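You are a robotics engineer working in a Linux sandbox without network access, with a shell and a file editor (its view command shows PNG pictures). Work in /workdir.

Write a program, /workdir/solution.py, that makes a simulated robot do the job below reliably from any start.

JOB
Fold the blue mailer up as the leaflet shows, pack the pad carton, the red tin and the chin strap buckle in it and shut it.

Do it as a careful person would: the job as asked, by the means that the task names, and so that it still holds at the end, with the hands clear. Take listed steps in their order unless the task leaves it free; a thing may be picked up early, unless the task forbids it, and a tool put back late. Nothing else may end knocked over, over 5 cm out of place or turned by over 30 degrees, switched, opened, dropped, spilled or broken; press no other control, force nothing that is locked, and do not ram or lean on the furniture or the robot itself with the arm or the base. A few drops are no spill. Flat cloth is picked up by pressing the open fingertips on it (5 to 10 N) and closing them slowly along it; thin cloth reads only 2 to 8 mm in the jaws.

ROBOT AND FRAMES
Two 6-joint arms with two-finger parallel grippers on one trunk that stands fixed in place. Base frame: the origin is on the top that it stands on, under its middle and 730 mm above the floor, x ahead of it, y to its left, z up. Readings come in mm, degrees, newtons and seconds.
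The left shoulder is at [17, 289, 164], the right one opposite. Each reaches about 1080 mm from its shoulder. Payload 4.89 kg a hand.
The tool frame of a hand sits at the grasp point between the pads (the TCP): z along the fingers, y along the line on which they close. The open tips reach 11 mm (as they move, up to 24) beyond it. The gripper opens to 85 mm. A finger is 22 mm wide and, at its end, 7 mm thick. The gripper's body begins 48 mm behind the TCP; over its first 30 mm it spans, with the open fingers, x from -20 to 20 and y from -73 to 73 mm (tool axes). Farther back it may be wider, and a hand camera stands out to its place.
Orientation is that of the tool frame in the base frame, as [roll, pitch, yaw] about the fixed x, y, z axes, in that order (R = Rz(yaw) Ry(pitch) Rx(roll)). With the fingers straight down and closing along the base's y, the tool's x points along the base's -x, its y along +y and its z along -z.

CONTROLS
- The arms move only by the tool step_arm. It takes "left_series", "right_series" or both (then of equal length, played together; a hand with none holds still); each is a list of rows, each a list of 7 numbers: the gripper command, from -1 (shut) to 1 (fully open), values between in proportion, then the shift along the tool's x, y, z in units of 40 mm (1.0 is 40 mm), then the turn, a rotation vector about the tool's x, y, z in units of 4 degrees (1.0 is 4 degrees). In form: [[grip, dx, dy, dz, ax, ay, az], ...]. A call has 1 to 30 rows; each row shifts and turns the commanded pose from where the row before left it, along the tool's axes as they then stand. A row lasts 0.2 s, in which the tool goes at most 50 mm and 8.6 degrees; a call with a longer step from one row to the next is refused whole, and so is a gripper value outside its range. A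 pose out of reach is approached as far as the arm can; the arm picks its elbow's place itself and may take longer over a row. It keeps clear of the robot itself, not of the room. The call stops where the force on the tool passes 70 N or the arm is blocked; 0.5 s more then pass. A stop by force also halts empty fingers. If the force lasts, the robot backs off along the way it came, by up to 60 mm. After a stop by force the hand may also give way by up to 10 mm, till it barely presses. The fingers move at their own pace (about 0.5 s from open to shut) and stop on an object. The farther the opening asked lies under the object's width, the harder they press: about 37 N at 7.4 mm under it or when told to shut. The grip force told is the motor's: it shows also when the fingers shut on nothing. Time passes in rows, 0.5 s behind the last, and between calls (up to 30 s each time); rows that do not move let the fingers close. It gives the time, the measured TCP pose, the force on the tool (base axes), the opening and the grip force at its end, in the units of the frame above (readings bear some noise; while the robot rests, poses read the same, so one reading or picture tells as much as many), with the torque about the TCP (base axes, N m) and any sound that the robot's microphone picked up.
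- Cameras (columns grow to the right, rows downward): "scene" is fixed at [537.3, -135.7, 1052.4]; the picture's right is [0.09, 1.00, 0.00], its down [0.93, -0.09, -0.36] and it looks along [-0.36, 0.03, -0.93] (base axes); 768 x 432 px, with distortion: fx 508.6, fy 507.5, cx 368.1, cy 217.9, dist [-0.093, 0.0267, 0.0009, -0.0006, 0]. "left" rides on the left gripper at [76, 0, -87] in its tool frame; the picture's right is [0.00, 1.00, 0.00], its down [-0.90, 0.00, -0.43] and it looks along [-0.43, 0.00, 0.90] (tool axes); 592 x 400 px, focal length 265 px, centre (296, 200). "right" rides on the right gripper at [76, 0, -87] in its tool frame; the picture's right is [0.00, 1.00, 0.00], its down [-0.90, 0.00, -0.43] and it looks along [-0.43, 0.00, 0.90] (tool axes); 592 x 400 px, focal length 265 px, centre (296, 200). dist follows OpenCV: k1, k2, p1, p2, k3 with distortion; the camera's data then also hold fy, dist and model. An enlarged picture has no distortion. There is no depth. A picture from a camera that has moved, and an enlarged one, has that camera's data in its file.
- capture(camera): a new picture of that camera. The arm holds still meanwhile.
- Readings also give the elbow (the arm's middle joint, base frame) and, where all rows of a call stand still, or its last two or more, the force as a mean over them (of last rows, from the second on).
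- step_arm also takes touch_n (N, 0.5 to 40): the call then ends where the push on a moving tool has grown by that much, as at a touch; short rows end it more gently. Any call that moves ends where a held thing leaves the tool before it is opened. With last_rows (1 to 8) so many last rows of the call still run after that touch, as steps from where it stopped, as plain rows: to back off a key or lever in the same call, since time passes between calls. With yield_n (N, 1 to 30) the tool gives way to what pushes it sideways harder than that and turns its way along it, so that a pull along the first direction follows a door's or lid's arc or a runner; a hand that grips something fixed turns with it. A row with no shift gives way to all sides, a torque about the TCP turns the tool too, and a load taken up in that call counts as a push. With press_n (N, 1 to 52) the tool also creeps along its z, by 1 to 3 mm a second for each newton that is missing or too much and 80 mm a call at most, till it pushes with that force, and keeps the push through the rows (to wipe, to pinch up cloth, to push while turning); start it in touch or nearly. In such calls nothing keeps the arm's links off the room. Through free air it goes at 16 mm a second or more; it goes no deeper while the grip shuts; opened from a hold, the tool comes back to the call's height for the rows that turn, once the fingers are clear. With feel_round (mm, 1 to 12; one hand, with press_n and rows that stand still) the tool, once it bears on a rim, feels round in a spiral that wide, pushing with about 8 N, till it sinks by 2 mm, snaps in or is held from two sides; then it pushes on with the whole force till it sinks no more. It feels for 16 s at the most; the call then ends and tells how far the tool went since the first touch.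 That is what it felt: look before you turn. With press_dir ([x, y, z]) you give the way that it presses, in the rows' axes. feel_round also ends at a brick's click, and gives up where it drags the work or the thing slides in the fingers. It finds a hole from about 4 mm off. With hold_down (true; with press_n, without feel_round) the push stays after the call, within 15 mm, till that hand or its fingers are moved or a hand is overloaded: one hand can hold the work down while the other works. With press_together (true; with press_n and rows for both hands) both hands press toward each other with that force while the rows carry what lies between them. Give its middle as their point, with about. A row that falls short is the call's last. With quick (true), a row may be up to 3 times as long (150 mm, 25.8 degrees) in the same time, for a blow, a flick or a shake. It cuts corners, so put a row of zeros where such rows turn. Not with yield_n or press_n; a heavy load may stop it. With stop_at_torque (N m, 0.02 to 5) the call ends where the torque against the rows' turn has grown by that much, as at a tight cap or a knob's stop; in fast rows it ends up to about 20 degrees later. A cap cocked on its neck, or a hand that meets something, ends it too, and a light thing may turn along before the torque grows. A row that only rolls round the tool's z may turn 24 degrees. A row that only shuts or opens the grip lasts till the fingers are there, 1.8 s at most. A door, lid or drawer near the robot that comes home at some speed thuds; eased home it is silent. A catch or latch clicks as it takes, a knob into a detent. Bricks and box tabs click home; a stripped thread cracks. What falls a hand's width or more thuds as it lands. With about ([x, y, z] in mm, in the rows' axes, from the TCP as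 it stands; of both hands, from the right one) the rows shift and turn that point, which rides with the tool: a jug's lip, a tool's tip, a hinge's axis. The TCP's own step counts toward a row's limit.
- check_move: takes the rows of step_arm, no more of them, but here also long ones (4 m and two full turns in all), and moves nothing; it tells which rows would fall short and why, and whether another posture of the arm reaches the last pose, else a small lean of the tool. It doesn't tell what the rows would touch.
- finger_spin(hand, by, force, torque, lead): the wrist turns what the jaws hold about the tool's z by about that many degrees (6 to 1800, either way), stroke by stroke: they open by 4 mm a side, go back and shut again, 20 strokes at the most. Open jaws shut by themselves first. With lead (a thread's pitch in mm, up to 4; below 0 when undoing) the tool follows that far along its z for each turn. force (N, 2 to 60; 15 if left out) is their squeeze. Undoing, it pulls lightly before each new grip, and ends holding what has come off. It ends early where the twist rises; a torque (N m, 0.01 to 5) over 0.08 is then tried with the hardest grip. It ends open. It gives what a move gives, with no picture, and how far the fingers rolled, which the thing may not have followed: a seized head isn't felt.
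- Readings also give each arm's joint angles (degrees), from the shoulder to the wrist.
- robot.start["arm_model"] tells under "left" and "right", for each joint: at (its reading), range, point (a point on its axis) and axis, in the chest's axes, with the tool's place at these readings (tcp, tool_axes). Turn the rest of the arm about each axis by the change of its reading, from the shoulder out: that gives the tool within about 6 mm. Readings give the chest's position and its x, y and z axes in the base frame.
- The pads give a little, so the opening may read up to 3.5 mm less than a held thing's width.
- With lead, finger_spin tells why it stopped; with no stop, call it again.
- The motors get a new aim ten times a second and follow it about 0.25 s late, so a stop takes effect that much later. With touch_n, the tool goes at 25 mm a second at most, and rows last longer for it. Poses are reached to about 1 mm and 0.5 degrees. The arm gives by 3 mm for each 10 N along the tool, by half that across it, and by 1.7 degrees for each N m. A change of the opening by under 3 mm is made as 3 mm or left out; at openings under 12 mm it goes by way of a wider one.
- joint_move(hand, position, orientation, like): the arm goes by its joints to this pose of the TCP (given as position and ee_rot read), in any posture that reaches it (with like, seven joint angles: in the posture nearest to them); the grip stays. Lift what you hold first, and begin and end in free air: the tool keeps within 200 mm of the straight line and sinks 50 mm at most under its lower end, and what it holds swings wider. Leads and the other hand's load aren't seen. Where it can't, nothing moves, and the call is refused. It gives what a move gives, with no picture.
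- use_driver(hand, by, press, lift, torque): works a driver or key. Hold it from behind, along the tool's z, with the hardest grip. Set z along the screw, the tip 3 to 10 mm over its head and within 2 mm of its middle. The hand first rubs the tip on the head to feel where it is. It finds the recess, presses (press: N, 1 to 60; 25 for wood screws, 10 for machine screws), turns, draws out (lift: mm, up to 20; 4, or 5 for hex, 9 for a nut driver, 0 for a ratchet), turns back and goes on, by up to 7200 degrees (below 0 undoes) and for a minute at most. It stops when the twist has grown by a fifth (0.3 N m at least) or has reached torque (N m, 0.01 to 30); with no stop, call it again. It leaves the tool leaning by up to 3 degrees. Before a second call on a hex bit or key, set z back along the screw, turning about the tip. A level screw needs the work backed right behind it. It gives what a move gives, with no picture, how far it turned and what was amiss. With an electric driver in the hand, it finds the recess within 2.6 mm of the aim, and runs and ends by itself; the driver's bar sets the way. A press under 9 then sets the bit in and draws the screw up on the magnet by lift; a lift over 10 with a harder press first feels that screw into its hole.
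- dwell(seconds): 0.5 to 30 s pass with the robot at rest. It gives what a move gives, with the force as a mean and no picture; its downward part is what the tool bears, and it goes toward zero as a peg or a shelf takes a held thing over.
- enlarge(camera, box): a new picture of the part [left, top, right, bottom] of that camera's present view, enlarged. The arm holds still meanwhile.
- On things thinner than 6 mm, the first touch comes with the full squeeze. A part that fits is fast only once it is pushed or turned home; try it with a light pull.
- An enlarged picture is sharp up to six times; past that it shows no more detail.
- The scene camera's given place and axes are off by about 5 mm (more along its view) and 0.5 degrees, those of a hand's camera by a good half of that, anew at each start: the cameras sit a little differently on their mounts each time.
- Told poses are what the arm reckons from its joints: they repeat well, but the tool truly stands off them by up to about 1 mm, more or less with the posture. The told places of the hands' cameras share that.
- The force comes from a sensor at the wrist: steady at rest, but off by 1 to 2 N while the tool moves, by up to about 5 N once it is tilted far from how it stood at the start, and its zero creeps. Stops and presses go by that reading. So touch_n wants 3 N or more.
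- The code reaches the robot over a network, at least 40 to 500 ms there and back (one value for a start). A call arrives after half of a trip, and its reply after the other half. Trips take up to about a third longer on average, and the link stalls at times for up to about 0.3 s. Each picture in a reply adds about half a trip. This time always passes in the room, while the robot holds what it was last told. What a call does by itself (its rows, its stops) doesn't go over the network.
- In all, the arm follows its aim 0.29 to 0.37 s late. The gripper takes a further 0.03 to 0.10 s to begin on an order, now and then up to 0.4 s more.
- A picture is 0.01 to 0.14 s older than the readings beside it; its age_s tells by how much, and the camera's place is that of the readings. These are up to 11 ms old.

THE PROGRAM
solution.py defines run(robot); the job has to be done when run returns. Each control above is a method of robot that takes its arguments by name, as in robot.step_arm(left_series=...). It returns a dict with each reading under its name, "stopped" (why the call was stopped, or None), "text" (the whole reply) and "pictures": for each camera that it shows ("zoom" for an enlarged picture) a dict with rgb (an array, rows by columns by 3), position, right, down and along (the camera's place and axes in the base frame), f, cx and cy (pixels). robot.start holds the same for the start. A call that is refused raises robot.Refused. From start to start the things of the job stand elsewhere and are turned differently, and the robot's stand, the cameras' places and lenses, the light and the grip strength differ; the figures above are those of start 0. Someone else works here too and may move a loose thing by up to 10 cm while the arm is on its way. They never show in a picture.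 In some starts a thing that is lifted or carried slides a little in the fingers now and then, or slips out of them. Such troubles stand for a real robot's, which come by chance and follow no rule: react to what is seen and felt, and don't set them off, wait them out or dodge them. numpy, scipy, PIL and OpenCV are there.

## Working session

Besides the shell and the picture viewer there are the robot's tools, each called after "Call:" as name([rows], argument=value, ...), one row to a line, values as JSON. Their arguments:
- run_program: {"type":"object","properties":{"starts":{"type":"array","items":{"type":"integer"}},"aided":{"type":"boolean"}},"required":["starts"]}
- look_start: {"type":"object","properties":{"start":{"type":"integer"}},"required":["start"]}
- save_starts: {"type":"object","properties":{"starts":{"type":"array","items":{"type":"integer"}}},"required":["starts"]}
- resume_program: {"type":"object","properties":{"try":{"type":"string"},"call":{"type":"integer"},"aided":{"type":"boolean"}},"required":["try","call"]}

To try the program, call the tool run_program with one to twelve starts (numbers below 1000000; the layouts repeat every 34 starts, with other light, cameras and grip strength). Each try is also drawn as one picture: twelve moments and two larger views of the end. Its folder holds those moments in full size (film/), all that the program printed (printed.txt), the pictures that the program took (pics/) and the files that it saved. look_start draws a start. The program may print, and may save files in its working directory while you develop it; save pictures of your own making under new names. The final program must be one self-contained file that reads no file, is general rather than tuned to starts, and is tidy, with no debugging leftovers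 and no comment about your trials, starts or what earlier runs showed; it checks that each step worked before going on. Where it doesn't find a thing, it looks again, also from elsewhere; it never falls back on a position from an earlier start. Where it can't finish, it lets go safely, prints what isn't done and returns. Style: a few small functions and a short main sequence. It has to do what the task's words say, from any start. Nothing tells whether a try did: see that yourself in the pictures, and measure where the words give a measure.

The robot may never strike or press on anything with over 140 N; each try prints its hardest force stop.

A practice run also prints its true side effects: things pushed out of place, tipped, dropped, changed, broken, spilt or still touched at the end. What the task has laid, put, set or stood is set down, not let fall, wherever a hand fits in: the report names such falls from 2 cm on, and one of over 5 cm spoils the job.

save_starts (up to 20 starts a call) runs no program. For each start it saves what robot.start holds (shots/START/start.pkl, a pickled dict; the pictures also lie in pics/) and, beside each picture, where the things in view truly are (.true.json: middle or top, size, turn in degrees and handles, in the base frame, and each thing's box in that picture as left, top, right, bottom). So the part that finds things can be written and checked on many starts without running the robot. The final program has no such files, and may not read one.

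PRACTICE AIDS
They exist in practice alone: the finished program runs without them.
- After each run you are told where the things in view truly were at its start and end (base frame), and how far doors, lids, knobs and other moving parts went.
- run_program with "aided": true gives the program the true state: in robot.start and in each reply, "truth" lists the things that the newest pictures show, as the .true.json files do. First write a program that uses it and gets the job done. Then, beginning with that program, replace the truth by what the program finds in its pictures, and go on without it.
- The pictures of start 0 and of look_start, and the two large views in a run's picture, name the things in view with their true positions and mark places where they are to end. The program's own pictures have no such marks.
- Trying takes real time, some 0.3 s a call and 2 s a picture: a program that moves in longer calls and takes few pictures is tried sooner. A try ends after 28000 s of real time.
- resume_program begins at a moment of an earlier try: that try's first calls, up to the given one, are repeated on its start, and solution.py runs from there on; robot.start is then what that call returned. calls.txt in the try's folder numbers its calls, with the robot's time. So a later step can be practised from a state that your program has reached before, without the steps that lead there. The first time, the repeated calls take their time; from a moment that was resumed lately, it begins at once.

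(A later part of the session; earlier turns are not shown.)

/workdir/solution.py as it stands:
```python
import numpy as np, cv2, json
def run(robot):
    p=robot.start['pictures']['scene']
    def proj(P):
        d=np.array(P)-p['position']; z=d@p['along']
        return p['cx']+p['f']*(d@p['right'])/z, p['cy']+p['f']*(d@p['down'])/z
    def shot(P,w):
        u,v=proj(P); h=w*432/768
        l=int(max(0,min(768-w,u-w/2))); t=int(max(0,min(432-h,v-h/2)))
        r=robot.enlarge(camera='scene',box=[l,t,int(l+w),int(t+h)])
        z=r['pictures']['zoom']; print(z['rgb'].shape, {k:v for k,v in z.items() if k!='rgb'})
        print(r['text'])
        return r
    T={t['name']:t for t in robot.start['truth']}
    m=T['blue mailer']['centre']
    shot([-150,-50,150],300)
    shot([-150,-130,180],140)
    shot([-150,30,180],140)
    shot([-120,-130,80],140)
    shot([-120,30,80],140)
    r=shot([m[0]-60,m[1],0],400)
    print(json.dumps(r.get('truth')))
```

View /workdir/tmp/a.png

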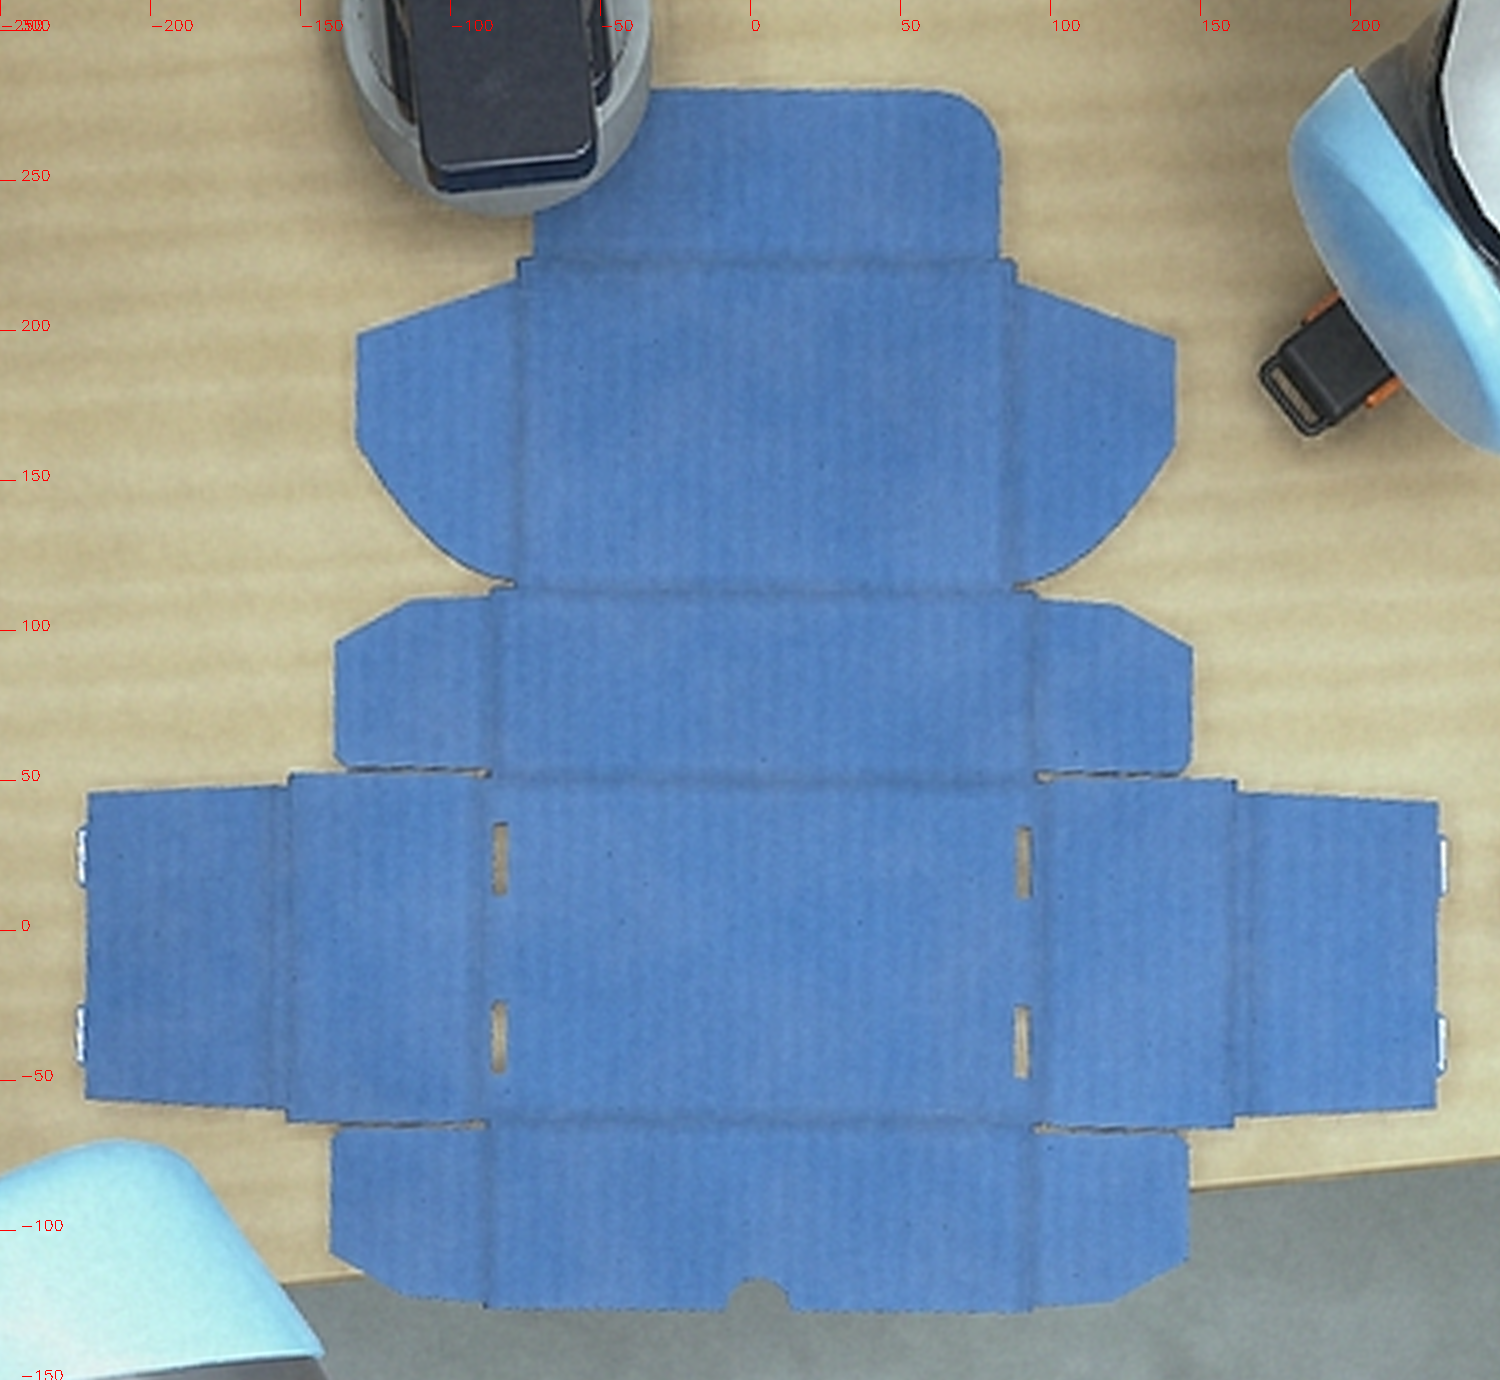

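```bash
cd /workdir; pip list 2>/dev/null; cat runs/004_start28/calls.txt; which gcc g++ cc clang
```

```text
1 0.1 s enlarge
2 0.2 s enlarge
3 0.3 s enlarge
4 0.5 s enlarge
5 0.6 s enlarge
6 0.8 s enlargewhich: no gcc in (/usr/local/sbin:/usr/local/bin:/usr/sbin:/usr/bin:/sbin:/bin)
which: no g++ in (/usr/local/sbin:/usr/local/bin:/usr/sbin:/usr/bin:/sbin:/bin)
which: no cc in (/usr/local/sbin:/usr/local/bin:/usr/sbin:/usr/bin:/sbin:/bin)
which: no clang in (/usr/local/sbin:/usr/local/bin:/usr/sbin:/usr/bin:/sbin:/bin)
```

View /workdir/runs/004_start28/film.png

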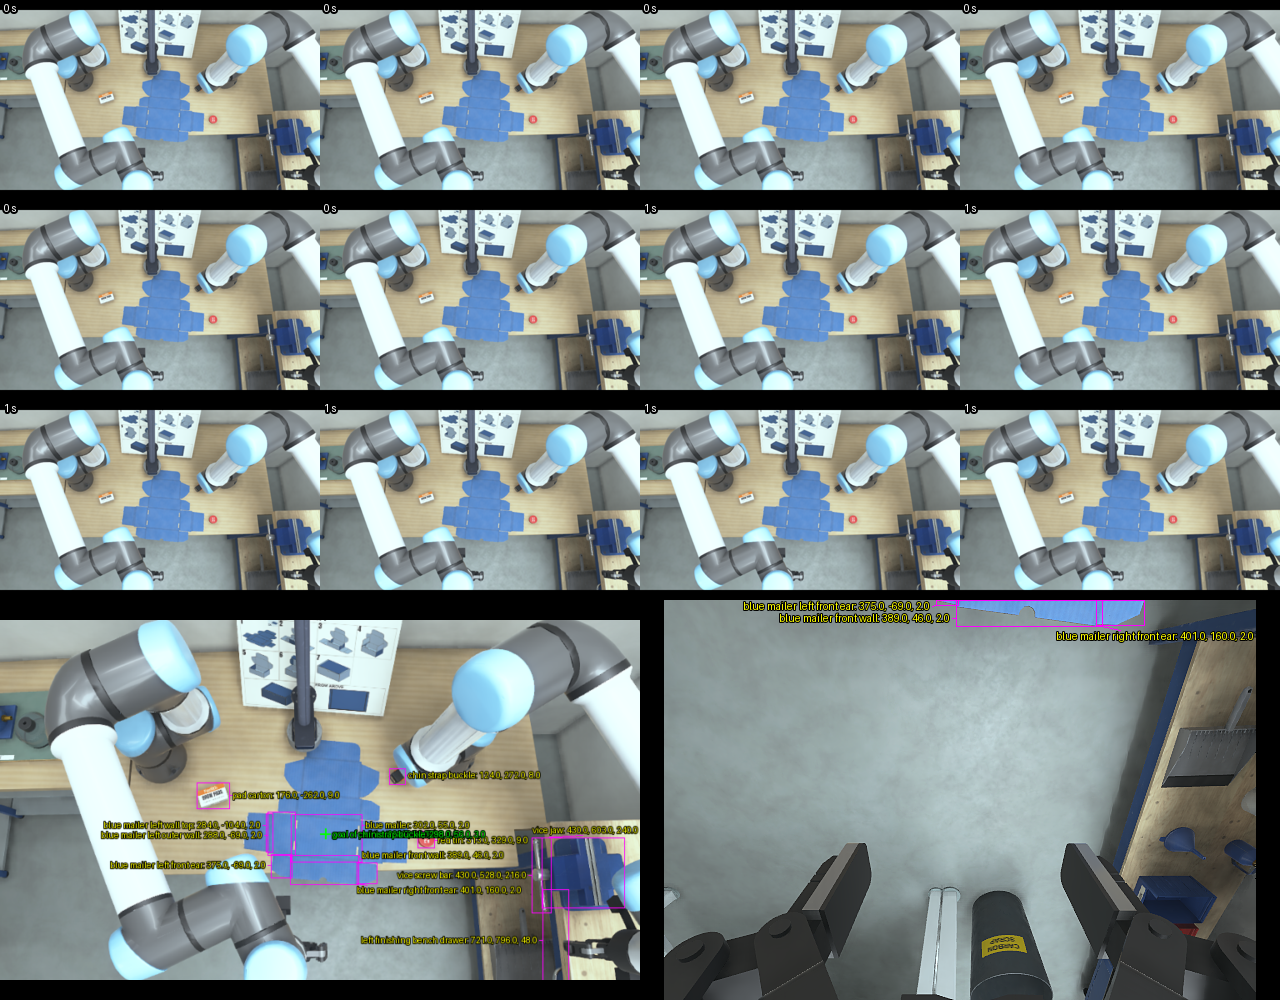

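```bash
cd /workdir; python3 -c "
import sys,pkgutil; print(sorted(m.name for m in pkgutil.iter_modules() if 'site-packages' in str(getattr(m.module_finder,'path',''))))"
mkdir -p dev; cat > dev/lib.py <<'E'
import numpy as np, cv2, json
from scipy.spatial.transform import Rotation as Rot
np.set_printoptions(suppress=True,precision=1,linewidth=200)
A=np.array
def unit(v): v=A(v,float); return v/np.linalg.norm(v)
def rot(axis,deg): return Rot.from_rotvec(unit(axis)*np.radians(deg)).as_matrix()
def tool(z,y):
    z=unit(z); y=unit(A(y,float)-z*np.dot(y,z)); return np.column_stack([np.cross(y,z),y,z])
TIP=24.
class Rig:
    def __init__(s,robot):
        s.robot=robot; s.r=robot.start
        s.grip={h:min(1,s.r[h+'_finger_gap']/42.5-1) for h in('left','right')}
        for h in s.grip:
            if s.r[h+'_finger_gap']<4: s.grip[h]=-1
        s.c=np.zeros(3); s.M=np.eye(3); s.T={}
        s.note(s.r)
    def note(s,r):
        for t in r.get('truth') or []: s.T[t['name'].replace('blue mailer ','')]=dict(t,t=r.get('t'))
    def frame_truth(s):
        m=s.T['blue mailer']; s.c=A([m['centre'][0],m['centre'][1],0.]); s.M=rot([0,0,1],m['yaw'])
    def pose(s,h):
        return A(s.r[h+'_position'],float),Rot.from_euler('xyz',s.r[h+'_ee_rot'],degrees=True).as_matrix()
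    def W(s,p,R,g,tip=TIP):
        "tip point p and axes R in the mailer frame -> TCP waypoint"
        R=s.M@R; return (s.c+s.M@A(p,float)-R[:,2]*tip,R,g)
    def tip(s,h,tip=TIP):
        p,R=s.pose(h); return s.M.T@(p+R[:,2]*tip-s.c)
    def F(s,h): return s.M.T@A(s.r[h+'_contact_force'])
    def rows(s,h,way,mm,deg):
        p,R=s.pose(h); out=[]
        for q,Q,g in way:
            w=Rot.from_matrix(R.T@Q).as_rotvec(); n=max(1,int(np.ceil(max(np.linalg.norm(q-p)/mm,np.degrees(np.linalg.norm(w))/deg)-1e-6)))
            d=(q-p)/n; step=Rot.from_rotvec(w/n).as_matrix()
            for i in range(n):
                out.append([float(g),*(R.T@d/40).tolist(),*(np.degrees(w)/n/4).tolist()]); R=R@step
            p,R=q,Q; s.grip[h]=g
        return out
    def move(s,left=None,right=None,mm=40,deg=8,**kw):
        S={h:s.rows(h,w,mm,deg) for h,w in(('left',left),('right',right)) if w}
        n=max(map(len,S.values()))
        for h in S: S[h]+=[[S[h][-1][0],0,0,0,0,0,0]]*(n-len(S[h]))
        for i in range(0,n,30):
            s.r=s.robot.step_arm(**{h+'_series':S[h][i:i+30] for h in S},**kw); s.note(s.r)
            if s.r['stopped']: print('STOPPED',s.r['stopped']); break
        return s.r
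    def go(s,h,way,**kw): return s.move(**{h:way},**kw)
    def show(s,tag=''):
        print(tag,'t',s.r['t'],*[f"{h[0]} tip {s.tip(h)} F {s.F(h)} gap {s.r[h+'_finger_gap']}" for h in('left','right')])
    def snap(s,cam='scene',P=None,w=300):
        if cam=='scene':
            p=s.robot.start.get('pictures',{}).get('scene') or s.robot.capture(camera='scene')['pictures']['scene']
            d=(s.c+s.M@A(P if P is not None else [0,30,30.]))-p['position']; z=d@p['along']
            u,v=p['cx']+p['f']*(d@p['right'])/z,p['cy']+p['f']*(d@p['down'])/z
            hh=w*432/768; l=int(max(0,min(768-w,u-w/2))); t=int(max(0,min(432-hh,v-hh/2)))
            r=s.robot.enlarge(camera='scene',box=[l,t,int(l+w),int(t+hh)])
        else: r=s.robot.capture(camera=cam)
        s.note(r); s.parts(r); return r
    def parts(s,r):
        o=[]
        for t in r.get('truth') or []:
            if t['name']=='blue mailer': o.append(f"M {t['centre']} {t['yaw']} tilt {t['tilt']}")
            elif t['name'].startswith('blue') and 'now' in t: o.append(f"{t['name'][12:]}={t['now']}")
        print('   ',' | '.join(o))
def lean(du,dv=0,spin=0):
    "fingers down, the hand leaning du degrees to +u and dv to +v; spin about the vertical first"
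    return rot([1,0,0],-dv)@rot([0,1,0],du)@rot([0,0,1],spin)@tool([0,0,-1],[1,0,0])
E
cat > dev/b.sh <<'E'
#!/bin/bash
cat /workdir/dev/lib.py /workdir/dev/$1.py > /workdir/solution.py; python3 -m py_compile /workdir/solution.py
E
chmod +x dev/b.sh
cat > dev/e1.py <<'E'
def run(robot):
    g=Rig(robot); g.frame_truth()
    L=lean(30); Rr=lean(-30)
    g.move(left=[g.W([50,20,150],L,-1)],right=[g.W([-50,-130,150],Rr,-1)]); g.show('over'); print(g.r['text']); print(g.r.keys(), g.r.get('pictures',{}).keys())
    g.snap(); g.snap('left'); g.snap('right')
    g.go('left',[g.W([50,20,15],L,-1)]); g.show('near')
    g.go('left',[g.W([50,20,-5],L,-1)],touch_n=4,mm=3); g.show('touch'); print(g.r['text'])
    r=robot.step_arm(left_series=[[-1,0,0,0,0,0,0]]*2); g.r=r; g.show('zero')
    r=robot.step_arm(left_series=[[-1,0,0,.1,0,0,0]]+[[-1,0,0,0,0,0,0]]*2); g.r=r; g.show('4mm')
    r=robot.step_arm(left_series=[[-1,0,0,0,0,0,0]]*2); g.r=r; g.show('zero')
    r=robot.step_arm(left_series=[[-1,0,0,0,0,0,0]]*2); g.r=r; g.show('zero')
    g.go('right',[g.W([-50,-150,-10],Rr,-1)]); g.show('r down')
    g.go('right',[g.W([-50,-123,-10],Rr,-1)]); g.show('r in')
    g.snap(); g.snap('right')
    g.go('right',[g.W([-50,-150,100],Rr,-1)]); g.show('r up')
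    g.go('left',[g.W([50,20,100],L,-1)]); g.show('l up')
E
dev/b.sh e1
```

```text
['OpenGL', 'PIL', 'absl', 'etils', 'fsspec', 'glfw', 'importlib_resources', 'mujoco', 'numpy', 'scipy', 'typing_extensions', 'zipp']
```

Call:
run_program(starts=[28], aided=true)

```text
start 28: the program ran to its end; ended at 18 s after 16 calls; force stops 0; side effects: none; picture: runs/005_start28/film.png
truly, at the start (base frame, mm): blue mailer middle [302.0, 55.0, 2.0], turned 84.0 degrees; pad carton middle [176.0, -262.0, 9.0], turned 109.0 degrees; blue mailer inside top [298.0, 56.0, 3.0], turned 84.0 degrees; red tin middle [313.0, 329.0, 9.0], turned 176.0 degrees; chin strap buckle middle [124.0, 272.0, 8.0], turned 122.0 degrees; vice jaw middle [430.0, 603.0, 240.0], slid to -0.0 (shut 0.0, open 80.0); vice screw bar middle [430.0, 528.0, 216.0], turned to -0.0 degrees (shut 0.0, open 200.0); sanding block middle [760.0, 728.0, 185.0], turned -6.0 degrees; masking tape middle [665.0, 888.0, 183.0], turned -90.0 degrees; left finishing bench drawer middle [721.0, 796.0, 48.0], slid to 0.0 (shut 0.0, open 415.0); blue mailer left front ear middle [375.0, -69.0, 2.0], turned to -0.0 degrees (shut 90.0, open 0.0); blue mailer front wall middle [389.0, 46.0, 2.0], turned to -0.0 degrees (shut 90.0, open 0.0); blue mailer right front ear middle [401.0, 160.0, 2.0], turned to -0.0 degrees (shut 90.0, open 0.0); blue mailer left outer wall middle [288.0, -69.0, 2.0], turned to -0.0 degrees (shut 90.0, open 0.0); blue mailer left wall top middle [284.0, -104.0, 2.0], turned to 0.0 degrees (shut 90.0, open 0.0); paint brush middle [920.0, 808.0, 177.0], turned -82.0 degrees
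truly, at the end (base frame, mm): blue mailer middle [297.0, 55.0, 2.0], turned 81.0 degrees; pad carton middle [176.0, -262.0, 9.0], turned 109.0 degrees; blue mailer inside top [294.0, 56.0, 3.0], turned 81.0 degrees; red tin middle [313.0, 329.0, 9.0], turned 176.0 degrees; chin strap buckle middle [124.0, 272.0, 8.0], turned 122.0 degrees; blue mailer right outer wall middle [316.0, 179.0, 2.0], turned to 0.0 degrees (shut 90.0, open 0.0); blue mailer right back ear middle [229.0, 181.0, 2.0], turned to 0.0 degrees (shut 90.0, open 0.0); blue mailer front wall middle [384.0, 42.0, 2.0], turned to 0.9 degrees (shut 90.0, open 0.0); blue mailer back wall middle [210.0, 68.0, 2.0], turned to 0.0 degrees (shut 90.0, open 0.0); blue mailer left front ear middle [366.0, -72.0, 2.0], turned to 0.1 degrees (shut 90.0, open 0.0); blue mailer right wall top middle [321.0, 213.0, 2.0], turned to 0.0 degrees (shut 90.0, open 0.0); blue mailer right front ear middle [400.0, 156.0, 2.0], turned to 0.0 degrees (shut 90.0, open 0.0); blue mailer right inner wall middle [326.0, 247.0, 2.0], turned to -0.0 degrees (shut 90.0, open 0.0); blue mailer right lid wing middle [140.0, 185.0, 2.0], turned to 0.0 degrees (shut 90.0, open 0.0); blue mailer lid middle [125.0, 81.0, 2.0], turned to 0.0 degrees (shut 90.0, open 0.0); blue mailer left outer wall middle [279.0, -69.0, 2.0], turned to 0.0 degrees (shut 90.0, open 0.0)
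truly, parts that move: vice jaw slides from 0 (shut) to 80 (open) mm: -0 at the start, -0 to -0 on the way, -0 at the end; vice screw bar turns from 0 (shut) to 200 (open) degrees: -0 at the start, -0 to -0 on the way, -0 at the end; left finishing bench drawer slides from 0 (shut) to 415 (open) mm: 0 at the start, 0 to 0 on the way, 0 at the end; blue mailer left front ear turns from 90 (shut) to 0 (open) degrees: -0 at the start, -0 to 0.1 on the way, 0.1 at the end; blue mailer front wall turns from 90 (shut) to 0 (open) degrees: -0 at the start, -0 to 0.9 on the way, 0.9 at the end; blue mailer right front ear turns from 90 (shut) to 0 (open) degrees: -0 at the start, -0 to -0 on the way, 0 at the end; blue mailer left outer wall turns from 90 (shut) to 0 (open) degrees: -0 at the start, -0 to -0 on the way, 0 at the end; blue mailer left wall top turns from 90 (shut) to 0 (open) degrees: 0 at the start, 0 to 0 on the way, 0 at the end
the tool got
touch t 7.3 l tip [49.9 19.4  5.1] F [2.3 0.7 1.9] gap 0.0 r tip [ -49.9 -129.7  149.6] F [-0.9  0.  -1. ] gap 0.0
t: 7.3
left_position: [289.2, 118.6, 25.9]
left_ee_rot: [-150.0, -0.1, 174.0]
left_contact_force: [-0.5, 2.4, 1.9]
left_wrist_torque: [-0.26, -0.07, 0.11]
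left_finger_gap: 0.0
left_finger_force: 21.7
left_joint angles: [10.5, 1.5, 0.0, 154.4, 158.4, 60.1, 5.2]
left_elbow: [70.0, 411.0, 589.1]
right_position: [424.5, -20.1, 170.4]
right_ee_rot: [150.0, 0.1, 173.9]
right_contact_force: [-0.1, -0.9, -1.0]
right_wrist_torque: [0.18, -0.03, 0.07]
right_finger_gap: 0.0
right_finger_force: 21.6
right_joint angles: [21.2, 2.4, 0.0, 124.3, 141.6, 63.7, 30.7]
right_elbow: [74.0, -407.1, 588.9]
left joints allow a turn about the tool's z of: [180.0, -170.0]
chest position: [-0.0, 0.1, 163.8]
chest axes: [[1.0, 0.0, 0.0], [0.0, 1.0, 0.0], [0.0, 0.0, 1.0]]
stopped in row 6 (left hand): the force on the tool changed by as much as was asked; the commanded pose now lies on the row's line, as far along as the tool got
zero t 8.4 l tip [49.9 19.4  5.1] F [2.4 1.  1.8] gap 0.0 r tip [ -49.9 -129.7  149.6] F [-0.4  0.4 -0.4] gap 0.0
4mm t 9.7 l tip [48.5 19.   4.2] F [5.5 1.6 8.1] gap 0.0 r tip [ -49.9 -129.7  149.6] F [-0.6  0.4 -0.3] gap 0.0
zero t 10.8 l tip [48.5 19.   4.2] F [5.5 1.5 8.1] gap 0.0 r tip [ -49.9 -129.7  149.6] F [-0.4  0.3 -0.6] gap 0.0
zero t 12.0 l tip [48.5 19.   4.2] F [5.4 1.6 8.2] gap 0.0 r tip [ -49.9 -129.7  149.6] F [-0.3  0.1 -0.6] gap 0.0
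r down t 13.7 l tip [48.5 19.   4.2] F [4.9 2.  8. ] gap 0.0 r tip [ -50.4 -150.5   -9.5] F [-0.1  0.6 -0.1] gap 0.0
r in t 14.7 l tip [48.4 19.9  4. ] F [ 4.4  3.3 12.1] gap 0.0 r tip [ -51.2 -124.2   -9.9] F [-3.4 -5.8 -0.3] gap 0.0
    M [298.0, 55.0, 2.0] 82.0 tilt 0 | right outer wall=0.0 | front wall=-0.0 | left front ear=0.1 | right back ear=0.0 | back wall=0.0 | right wall top=0.0 | right front ear=0.0 | right inner wall=-0.0 | left outer wall=0.0 | right lid wing=0.0 | left wall top=0.0
    M [298.0, 55.0, 2.0] 82.0 tilt 0 | right outer wall=0.0 | front wall=-0.0 | left front ear=0.1 | right back ear=0.0 | back wall=0.0 | right wall top=0.0 | right front ear=0.0 | right inner wall=-0.0 | left outer wall=0.0 | right lid wing=0.0 | left wall top=0.0
r up t 16.3 l tip [48.5 20.   3.9] F [ 3.9  3.1 10.5] gap 0.0 r tip [ -49.  -149.    99.3] F [-0.6  0.5 -0.8] gap 0.0
l up t 17.6 l tip [49.6 20.5 97.2] F [2.6 0.6 0.2] gap 0.0 r tip [ -49.  -149.1   99.1] F [-0.5  0.6 -1.2] gap 0.0
```

View /workdir/tmp/a.png

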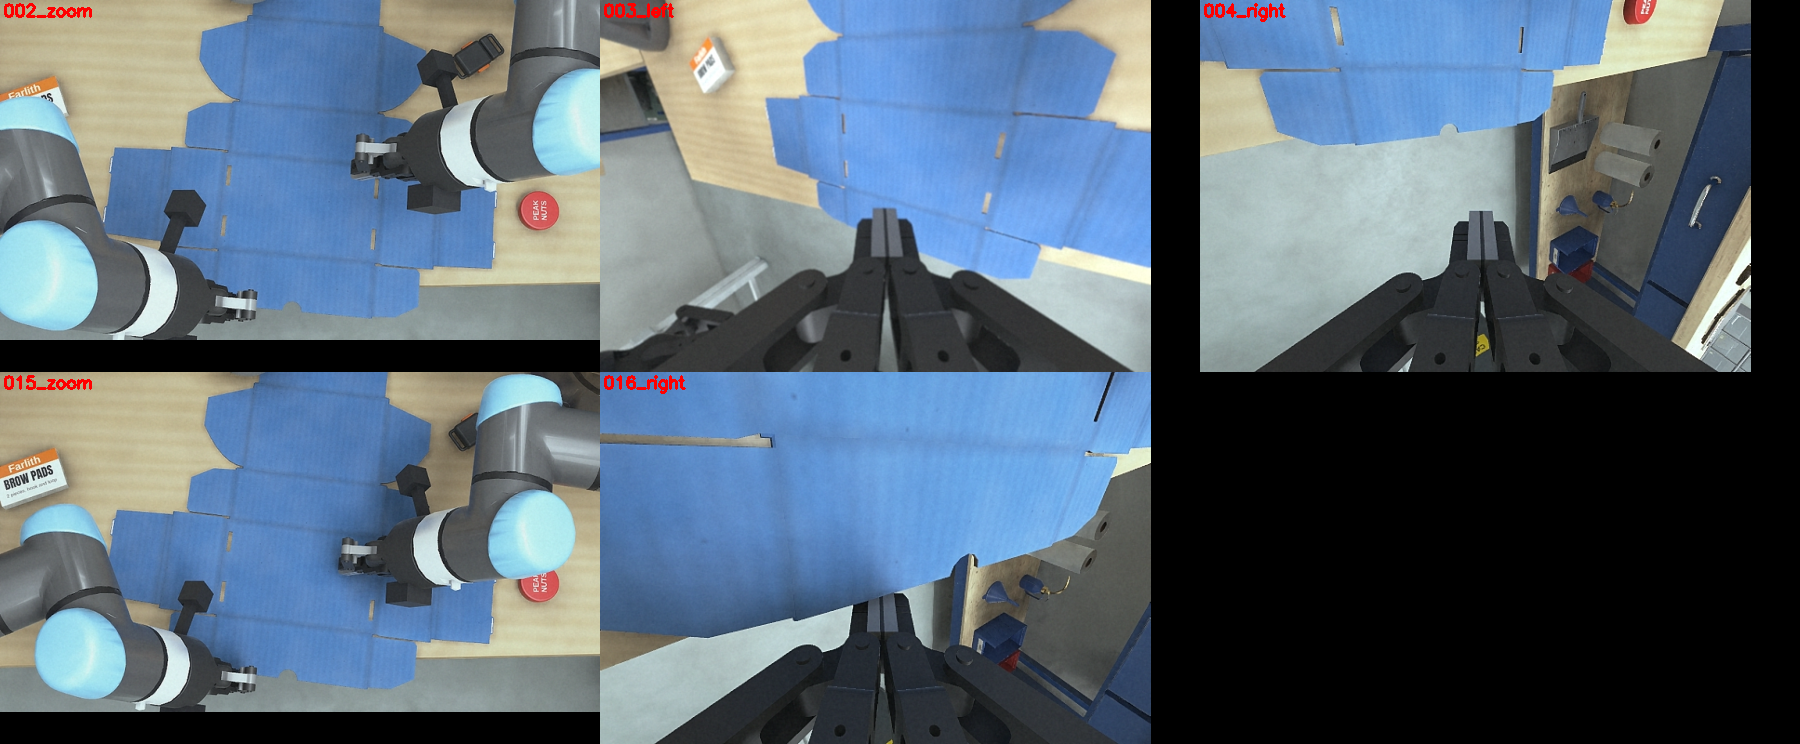

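```bash
cd /workdir; python3 - <<'E'
s=open('dev/lib.py').read()
s=s.replace("s.note(s.r)\n    def note","s.note(s.r); s.cmd={h:s.pose(h) for h in s.grip}\n    def note")
s=s.replace("p,R=s.pose(h); out=[]","p,R=s.cmd[h]; out=[]")
s=s.replace("p,R=q,Q; s.grip[h]=g\n","p,R=q,Q; s.grip[h]=g; s.cmd[h]=(p,R)\n")
s=s.replace("""print('STOPPED',s.r['stopped']); break
""","""print('STOPPED',s.r['stopped'][:110]); break
        if s.r['stopped'] or 'press_n' in kw:
            for h in S: s.cmd[h]=s.pose(h)
        for l in s.r['text'].split('\\n'):
            if l.split(':')[0].strip() not in s.r and not l.startswith('stopped') or 'sound' in l: print('  NOTE',l)
""")
s=s.replace("TIP=24.","TIP=23.")
open('dev/lib.py','w').write(s)
E
cat > dev/e2.py <<'E'
def run(robot):
    g=Rig(robot); g.frame_truth()
    L=lean(20,10); Rr=lean(-10,0)
    g.move(left=[g.W([45,25,100],L,-1)],right=[g.W([-45,-140,100],Rr,-1)]); g.show('over')
    g.move(left=[g.W([45,25,15],L,-1)],right=[g.W([-45,-140,-3],Rr,-1)]); g.show('near')
    g.go('left',[g.W([45,25,-5],L,-1)],touch_n=4,mm=2); g.show('touch')
    p,R=g.cmd['left']; g.go('left',[(p-[0,0,6],R,-1)]); g.show('hold')
    g.go('right',[g.W([-45,-125,-3],Rr,-1)],touch_n=3,mm=1); g.show('edge')
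    t=g.tip('right'); L0=62.5
    def arc(a): 
        a=np.radians(a); return t+[0,L0*(1-np.cos(a)),L0*np.sin(a)]
    for a0 in range(0,40,10):
        R=g.cmd['right'][1]; p=g.cmd['right'][0]
        way=[(p+g.M@(arc(a)-arc(a0)),R,-1) for a in np.arange(a0+2,a0+10.1,2)]
        g.go('right',way,press_n=4,press_dir=(R.T@g.M@[0,1,0]).tolist()); g.show(f'arc {a0+10}'); g.parts(g.r)
    g.snap()
    R=lean(-10,-30)
    p=g.tip('right'); g.go('right',[g.W(p+[0,-30,0],Rr,-1)]); g.show('released'); g.snap()
    robot.dwell(seconds=10); g.snap()
    g.go('right',[g.W([-45,-150,60],Rr,-1)])
E
dev/b.sh e2
```

```text
(no output)
```

Call:
run_program(starts=[28], aided=true)

```text
start 28: the program ran to its end; ended at 31 s after 15 calls; force stops 0; side effects: spares box is still touched; picture: runs/006_start28/film.png
truly, at the start (base frame, mm): blue mailer middle [302.0, 55.0, 2.0], turned 84.0 degrees; pad carton middle [176.0, -262.0, 9.0], turned 109.0 degrees; blue mailer inside top [298.0, 56.0, 3.0], turned 84.0 degrees; red tin middle [313.0, 329.0, 9.0], turned 176.0 degrees; chin strap buckle middle [124.0, 272.0, 8.0], turned 122.0 degrees; vice jaw middle [430.0, 603.0, 240.0], slid to -0.0 (shut 0.0, open 80.0); vice screw bar middle [430.0, 528.0, 216.0], turned to -0.0 degrees (shut 0.0, open 200.0); sanding block middle [760.0, 728.0, 185.0], turned -6.0 degrees; masking tape middle [665.0, 888.0, 183.0], turned -90.0 degrees; left finishing bench drawer middle [721.0, 796.0, 48.0], slid to 0.0 (shut 0.0, open 415.0); blue mailer left front ear middle [375.0, -69.0, 2.0], turned to -0.0 degrees (shut 90.0, open 0.0); blue mailer front wall middle [389.0, 46.0, 2.0], turned to -0.0 degrees (shut 90.0, open 0.0); blue mailer right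 front ear middle [401.0, 160.0, 2.0], turned to -0.0 degrees (shut 90.0, open 0.0); blue mailer left outer wall middle [288.0, -69.0, 2.0], turned to -0.0 degrees (shut 90.0, open 0.0); blue mailer left wall top middle [284.0, -104.0, 2.0], turned to 0.0 degrees (shut 90.0, open 0.0); paint brush middle [920.0, 808.0, 177.0], turned -82.0 degrees
truly, at the end (base frame, mm): blue mailer middle [299.0, 55.0, 2.0], turned 82.0 degrees; pad carton middle [176.0, -262.0, 9.0], turned 109.0 degrees; blue mailer inside top [295.0, 55.0, 3.0], turned 82.0 degrees; red tin middle [313.0, 329.0, 9.0], turned 176.0 degrees; blue mailer right outer wall middle [316.0, 178.0, 2.0], turned to 0.1 degrees (shut 90.0, open 0.0); blue mailer back wall middle [212.0, 67.0, 2.0], turned to 0.0 degrees (shut 90.0, open 0.0); blue mailer front wall middle [386.0, 42.0, 2.0], turned to 0.6 degrees (shut 90.0, open 0.0); blue mailer right wall top middle [321.0, 213.0, 2.0], turned to -0.0 degrees (shut 90.0, open 0.0); blue mailer left front ear middle [369.0, -71.0, 2.0], turned to -0.0 degrees (shut 90.0, open 0.0); blue mailer right front ear middle [401.0, 156.0, 2.0], turned to -0.0 degrees (shut 90.0, open 0.0); blue mailer right inner wall middle [326.0, 247.0, 2.0], turned to -0.0 degrees (shut 90.0, open 0.0); blue mailer lid middle [126.0, 79.0, 2.0], turned to -0.0 degrees (shut 90.0, open 0.0); blue mailer right lid wing middle [140.0, 183.0, 2.0], turned to 0.0 degrees (shut 90.0, open 0.0); blue mailer left back ear middle [197.0, -47.0, 2.0], turned to 0.0 degrees (shut 90.0, open 0.0); blue mailer left outer wall middle [281.0, -69.0, 2.0], turned to 0.0 degrees (shut 90.0, open 0.0); blue mailer left wall top middle [277.0, -104.0, 2.0], turned to -0.0 degrees (shut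 90.0, open 0.0)
truly, parts that move: vice jaw slides from 0 (shut) to 80 (open) mm: -0 at the start, -0 to -0 on the way, -0 at the end; vice screw bar turns from 0 (shut) to 200 (open) degrees: -0 at the start, -0 to -0 on the way, -0 at the end; left finishing bench drawer slides from 0 (shut) to 415 (open) mm: 0 at the start, 0 to 0 on the way, 0 at the end; blue mailer left front ear turns from 90 (shut) to 0 (open) degrees: -0 at the start, -0 to -0 on the way, -0 at the end; blue mailer front wall turns from 90 (shut) to 0 (open) degrees: -0 at the start, -0 to 2.9 on the way, 0.6 at the end; blue mailer right front ear turns from 90 (shut) to 0 (open) degrees: -0 at the start, -0 to -0 on the way, -0 at the end; blue mailer left outer wall turns from 90 (shut) to 0 (open) degrees: -0 at the start, -0 to -0 on the way, 0 at the end; blue mailer left wall top turns from 90 (shut) to 0 (open) degrees: 0 at the start, 0 to 0 on the way, -0 at the end
e t 11.3 l tip [44.5 24.9  6.1] F [2.2 0.2 3. ] gap 0.0 r tip [ -44.6 -129.8   -2.8] F [ 0.1 -0.1 -0.3] gap 0.0
arc 10 t 13.0 l tip [44.4 25.4  6.6] F [2.1 2.9 4.8] gap 0.0 r tip [ -45.1 -127.2    7.3] F [-0.3 -2.1 -0.4] gap 0.0
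    M [300.0, 55.0, 3.0] 83.0 tilt 1 | front wall=2.9 | right outer wall=0.0 | back wall=1.5 | left front ear=-0.0 | right back ear=0.0 | right wall top=-0.0 | right front ear=0.0 | right inner wall=-0.0 | left outer wall=0.0 | lid=-0.0 | right lid wing=0.0
arc 20 t 14.9 l tip [44.6 25.   6.3] F [2.6 1.7 3.8] gap 0.0 r tip [ -44.4 -124.7   18.4] F [-0.3 -0.3 -0.8] gap 0.0
    M [299.0, 55.0, 2.0] 82.0 tilt 0 | front wall=0.6 | right outer wall=0.1 | back wall=0.0 | right back ear=0.0 | left front ear=-0.0 | right wall top=-0.0 | right front ear=0.0 | right inner wall=-0.0 | left outer wall=0.0 | lid=0.0 | right lid wing=0.0
arc 30 t 16.6 l tip [44.6 25.   6.3] F [2.7 1.4 3.7] gap 0.0 r tip [ -44.9 -114.9   28.3] F [-0.2  0.1 -1. ] gap 0.0
    M [299.0, 55.0, 2.0] 82.0 tilt 0 | front wall=0.6 | right outer wall=0.1 | back wall=0.0 | right back ear=0.0 | left front ear=-0.0 | right wall top=-0.0 | right front ear=0.0 | right inner wall=-0.0 | left outer wall=0.0 | lid=0.0 | right lid wing=0.0
arc 40 t 18.3 l tip [44.6 25.   6.3] F [2.3 1.3 3.5] gap 0.0 r tip [ -44.9 -103.    37. ] F [-0.3 -0.4 -0.2] gap 0.0
    M [299.0, 55.0, 2.0] 82.0 tilt 0 | front wall=0.6 | right outer wall=0.1 | back wall=0.0 | right back ear=0.0 | left front ear=-0.0 | right wall top=-0.0 | right front ear=0.0 | left outer wall=0.0 | right inner wall=-0.0 | lid=0.0 | right lid wing=0.0
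    M [299.0, 55.0, 2.0] 82.0 tilt 0 | front wall=0.6 | right outer wall=0.1 | back wall=0.0 | right back ear=0.0 | left front ear=-0.0 | right wall top=-0.0 | right front ear=0.0 | left outer wall=0.0 | right inner wall=-0.0 | lid=0.0 | right lid wing=0.0
released t 19.4 l tip [44.6 24.9  6.3] F [2.9 1.2 3.6] gap 0.0 r tip [ -44.9 -132.8   36.7] F [-1.   0.5 -0.4] gap 0.0
    M [299.0, 55.0, 2.0] 82.0 tilt 0 | right outer wall=0.1 | back wall=0.0 | front wall=0.6 | right back ear=0.0 | left front ear=-0.0 | right wall top=-0.0 | right front ear=0.0 | right inner wall=-0.0 | lid=0.0 | right lid wing=0.0 | left outer wall=0.0
    M [299.0, 55.0, 2.0] 82.0 tilt 0 | right outer wall=0.1 | back wall=0.0 | front wall=0.6 | right back ear=0.0 | left front ear=-0.0 | right wall top=-0.0 | right front ear=-0.0 | right inner wall=-0.0 | lid=0.0 | right lid wing=0.0 | left outer wall=0.0
```

```bash
cd /workdir; cat $(ls -dt runs/*/ | head -1)printed.txt; python3 dev/tile.py last
```

```text
over t 3.9 l tip [ 44.6  25.7 100.4] F [ 1.9  0.5 -0.3] gap 0.0 r tip [ -44.8 -139.6   99.8] F [-0.3  0.1  0.1] gap 0.0
near t 5.2 l tip [44.1 25.1 15.2] F [ 1.4 -0.2  0.1] gap 0.0 r tip [ -44.6 -140.1   -3.3] F [-0.3 -0.2  0.1] gap 0.0
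STOPPED stopped in row 7 (left hand): the force on the tool changed by as much as was asked; the commanded pose now li
touch t 7.2 l tip [44.2 24.5  6.4] F [1.7 0.2 1.7] gap 0.0 r tip [ -44.7 -140.1   -3.1] F [-0.1 -0.3  0.2] gap 0.0
hold t 8.1 l tip [44.2 24.7  5.5] F [ 3.3  2.1 15.8] gap 0.0 r tip [ -44.7 -140.    -3. ] F [-0.4 -0.  -0.1] gap 0.0
STOPPED stopped in row 13 (right hand): the force on the tool changed by as much as was asked; the commanded pose now 
edge t 11.3 l tip [44.5 24.9  6.1] F [2.2 0.2 3. ] gap 0.0 r tip [ -44.6 -129.8   -2.8] F [ 0.1 -0.1 -0.3] gap 0.0
arc 10 t 13.0 l tip [44.4 25.4  6.6] F [2.1 2.9 4.8] gap 0.0 r tip [ -45.1 -127.2    7.3] F [-0.3 -2.1 -0.4] gap 0.0
    M [300.0, 55.0, 3.0] 83.0 tilt 1 | front wall=2.9 | right outer wall=0.0 | back wall=1.5 | left front ear=-0.0 | right back ear=0.0 | right wall top=-0.0 | right front ear=0.0 | right inner wall=-0.0 | left outer wall=0.0 | lid=-0.0 | right lid wing=0.0
arc 20 t 14.9 l tip [44.6 25.   6.3] F [2.6 1.7 3.8] gap 0.0 r tip [ -44.4 -124.7   18.4] F [-0.3 -0.3 -0.8] gap 0.0
    M [299.0, 55.0, 2.0] 82.0 tilt 0 | front wall=0.6 | right outer wall=0.1 | back wall=0.0 | right back ear=0.0 | left front ear=-0.0 | right wall top=-0.0 | right front ear=0.0 | right inner wall=-0.0 | left outer wall=0.0 | lid=0.0 | right lid wing=0.0
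arc 30 t 16.6 l tip [44.6 25.   6.3] F [2.7 1.4 3.7] gap 0.0 r tip [ -44.9 -114.9   28.3] F [-0.2  0.1 -1. ] gap 0.0
    M [299.0, 55.0, 2.0] 82.0 tilt 0 | front wall=0.6 | right outer wall=0.1 | back wall=0.0 | right back ear=0.0 | left front ear=-0.0 | right wall top=-0.0 | right front ear=0.0 | right inner wall=-0.0 | left outer wall=0.0 | lid=0.0 | right lid wing=0.0
arc 40 t 18.3 l tip [44.6 25.   6.3] F [2.3 1.3 3.5] gap 0.0 r tip [ -44.9 -103.    37. ] F [-0.3 -0.4 -0.2] gap 0.0
    M [299.0, 55.0, 2.0] 82.0 tilt 0 | front wall=0.6 | right outer wall=0.1 | back wall=0.0 | right back ear=0.0 | left front ear=-0.0 | right wall top=-0.0 | right front ear=0.0 | left outer wall=0.0 | right inner wall=-0.0 | lid=0.0 | right lid wing=0.0
    M [299.0, 55.0, 2.0] 82.0 tilt 0 | front wall=0.6 | right outer wall=0.1 | back wall=0.0 | right back ear=0.0 | left front ear=-0.0 | right wall top=-0.0 | right front ear=0.0 | left outer wall=0.0 | right inner wall=-0.0 | lid=0.0 | right lid wing=0.0
released t 19.4 l tip [44.6 24.9  6.3] F [2.9 1.2 3.6] gap 0.0 r tip [ -44.9 -132.8   36.7] F [-1.   0.5 -0.4] gap 0.0
    M [299.0, 55.0, 2.0] 82.0 tilt 0 | right outer wall=0.1 | back wall=0.0 | front wall=0.6 | right back ear=0.0 | left front ear=-0.0 | right wall top=-0.0 | right front ear=0.0 | right inner wall=-0.0 | lid=0.0 | right lid wing=0.0 | left outer wall=0.0
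    M [299.0, 55.0, 2.0] 82.0 tilt 0 | right outer wall=0.1 | back wall=0.0 | front wall=0.6 | right back ear=0.0 | left front ear=-0.0 | right wall top=-0.0 | right front ear=-0.0 | right inner wall=-0.0 | lid=0.0 | right lid wing=0.0 | left outer wall=0.0
/workdir/runs/006_start28 3
```

```bash
cd /workdir; cat >> dev/lib.py <<'E'
def hold(g,h,p,R,n=30,grip=-1):
    p=A(p,float)
    g.go(h,[g.W(p+[0,0,12],R,grip)])
    Rw=g.cmd[h][1]
    g.r=g.robot.step_arm(**{h+'_series':[[grip,0,0,0,0,0,0]]*8},press_n=n,press_dir=(Rw.T@[0,0,-1]).tolist(),hold_down=True); g.cmd[h]=g.pose(h)
    print([l for l in g.r['text'].split('\n') if l.split(':')[0].strip() not in g.r],g.r['stopped'])
E
cat > dev/e2.py <<'E'
def run(robot):
    g=Rig(robot); g.frame_truth()
    L=lean(20,10); Rr=lean(-10,0)
    g.move(left=[g.W([30,0,100],L,-1)],right=[g.W([-45,-140,100],Rr,-1)]); g.show('over')
    g.move(left=[g.W([30,0,15],L,-1)],right=[g.W([-45,-136,-3],Rr,-1)]); g.show('near')
    hold(g,'left',[30,0,3],L,35); g.show('hold')
    g.go('right',[g.W([-45,-125,-3],Rr,-1)],touch_n=4,mm=1); g.show('edge')
    t=g.tip('right'); L0=62.5
    def arc(a): 
        a=np.radians(a); return t+[0,L0*(1-np.cos(a)),L0*np.sin(a)]
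    R=g.cmd['right'][1]
    g.go('right',[(*g.cmd['right'],-1)]*3,press_n=8,press_dir=(R.T@g.M@[0,1,0]).tolist()); g.show('pressed'); g.parts(g.r)
    for a0 in range(0,40,10):
        R=g.cmd['right'][1]; p=g.cmd['right'][0]
        way=[(p+g.M@(arc(a)-arc(a0)),R,-1) for a in np.arange(a0+2,a0+10.1,2)]
        g.go('right',way,press_n=8,press_dir=(R.T@g.M@[0,1,0]).tolist()); g.show(f'arc {a0+10}'); g.parts(g.r)
    g.snap()
    R=lean(-10,-30)
    p=g.tip('right'); g.go('right',[g.W(p+[0,-30,0],Rr,-1)]); g.show('released'); g.snap()
    robot.dwell(seconds=10); g.snap()
    g.go('right',[g.W([-45,-150,60],Rr,-1)])
E
dev/b.sh e2
cat > dev/p.sh <<'E'
#!/bin/bash
cat $(ls -dt /workdir/runs/*/ | head -1)printed.txt | cut -c1-${1:-260}; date
E
chmod +x dev/p.sh
```

```text
(no output)
```

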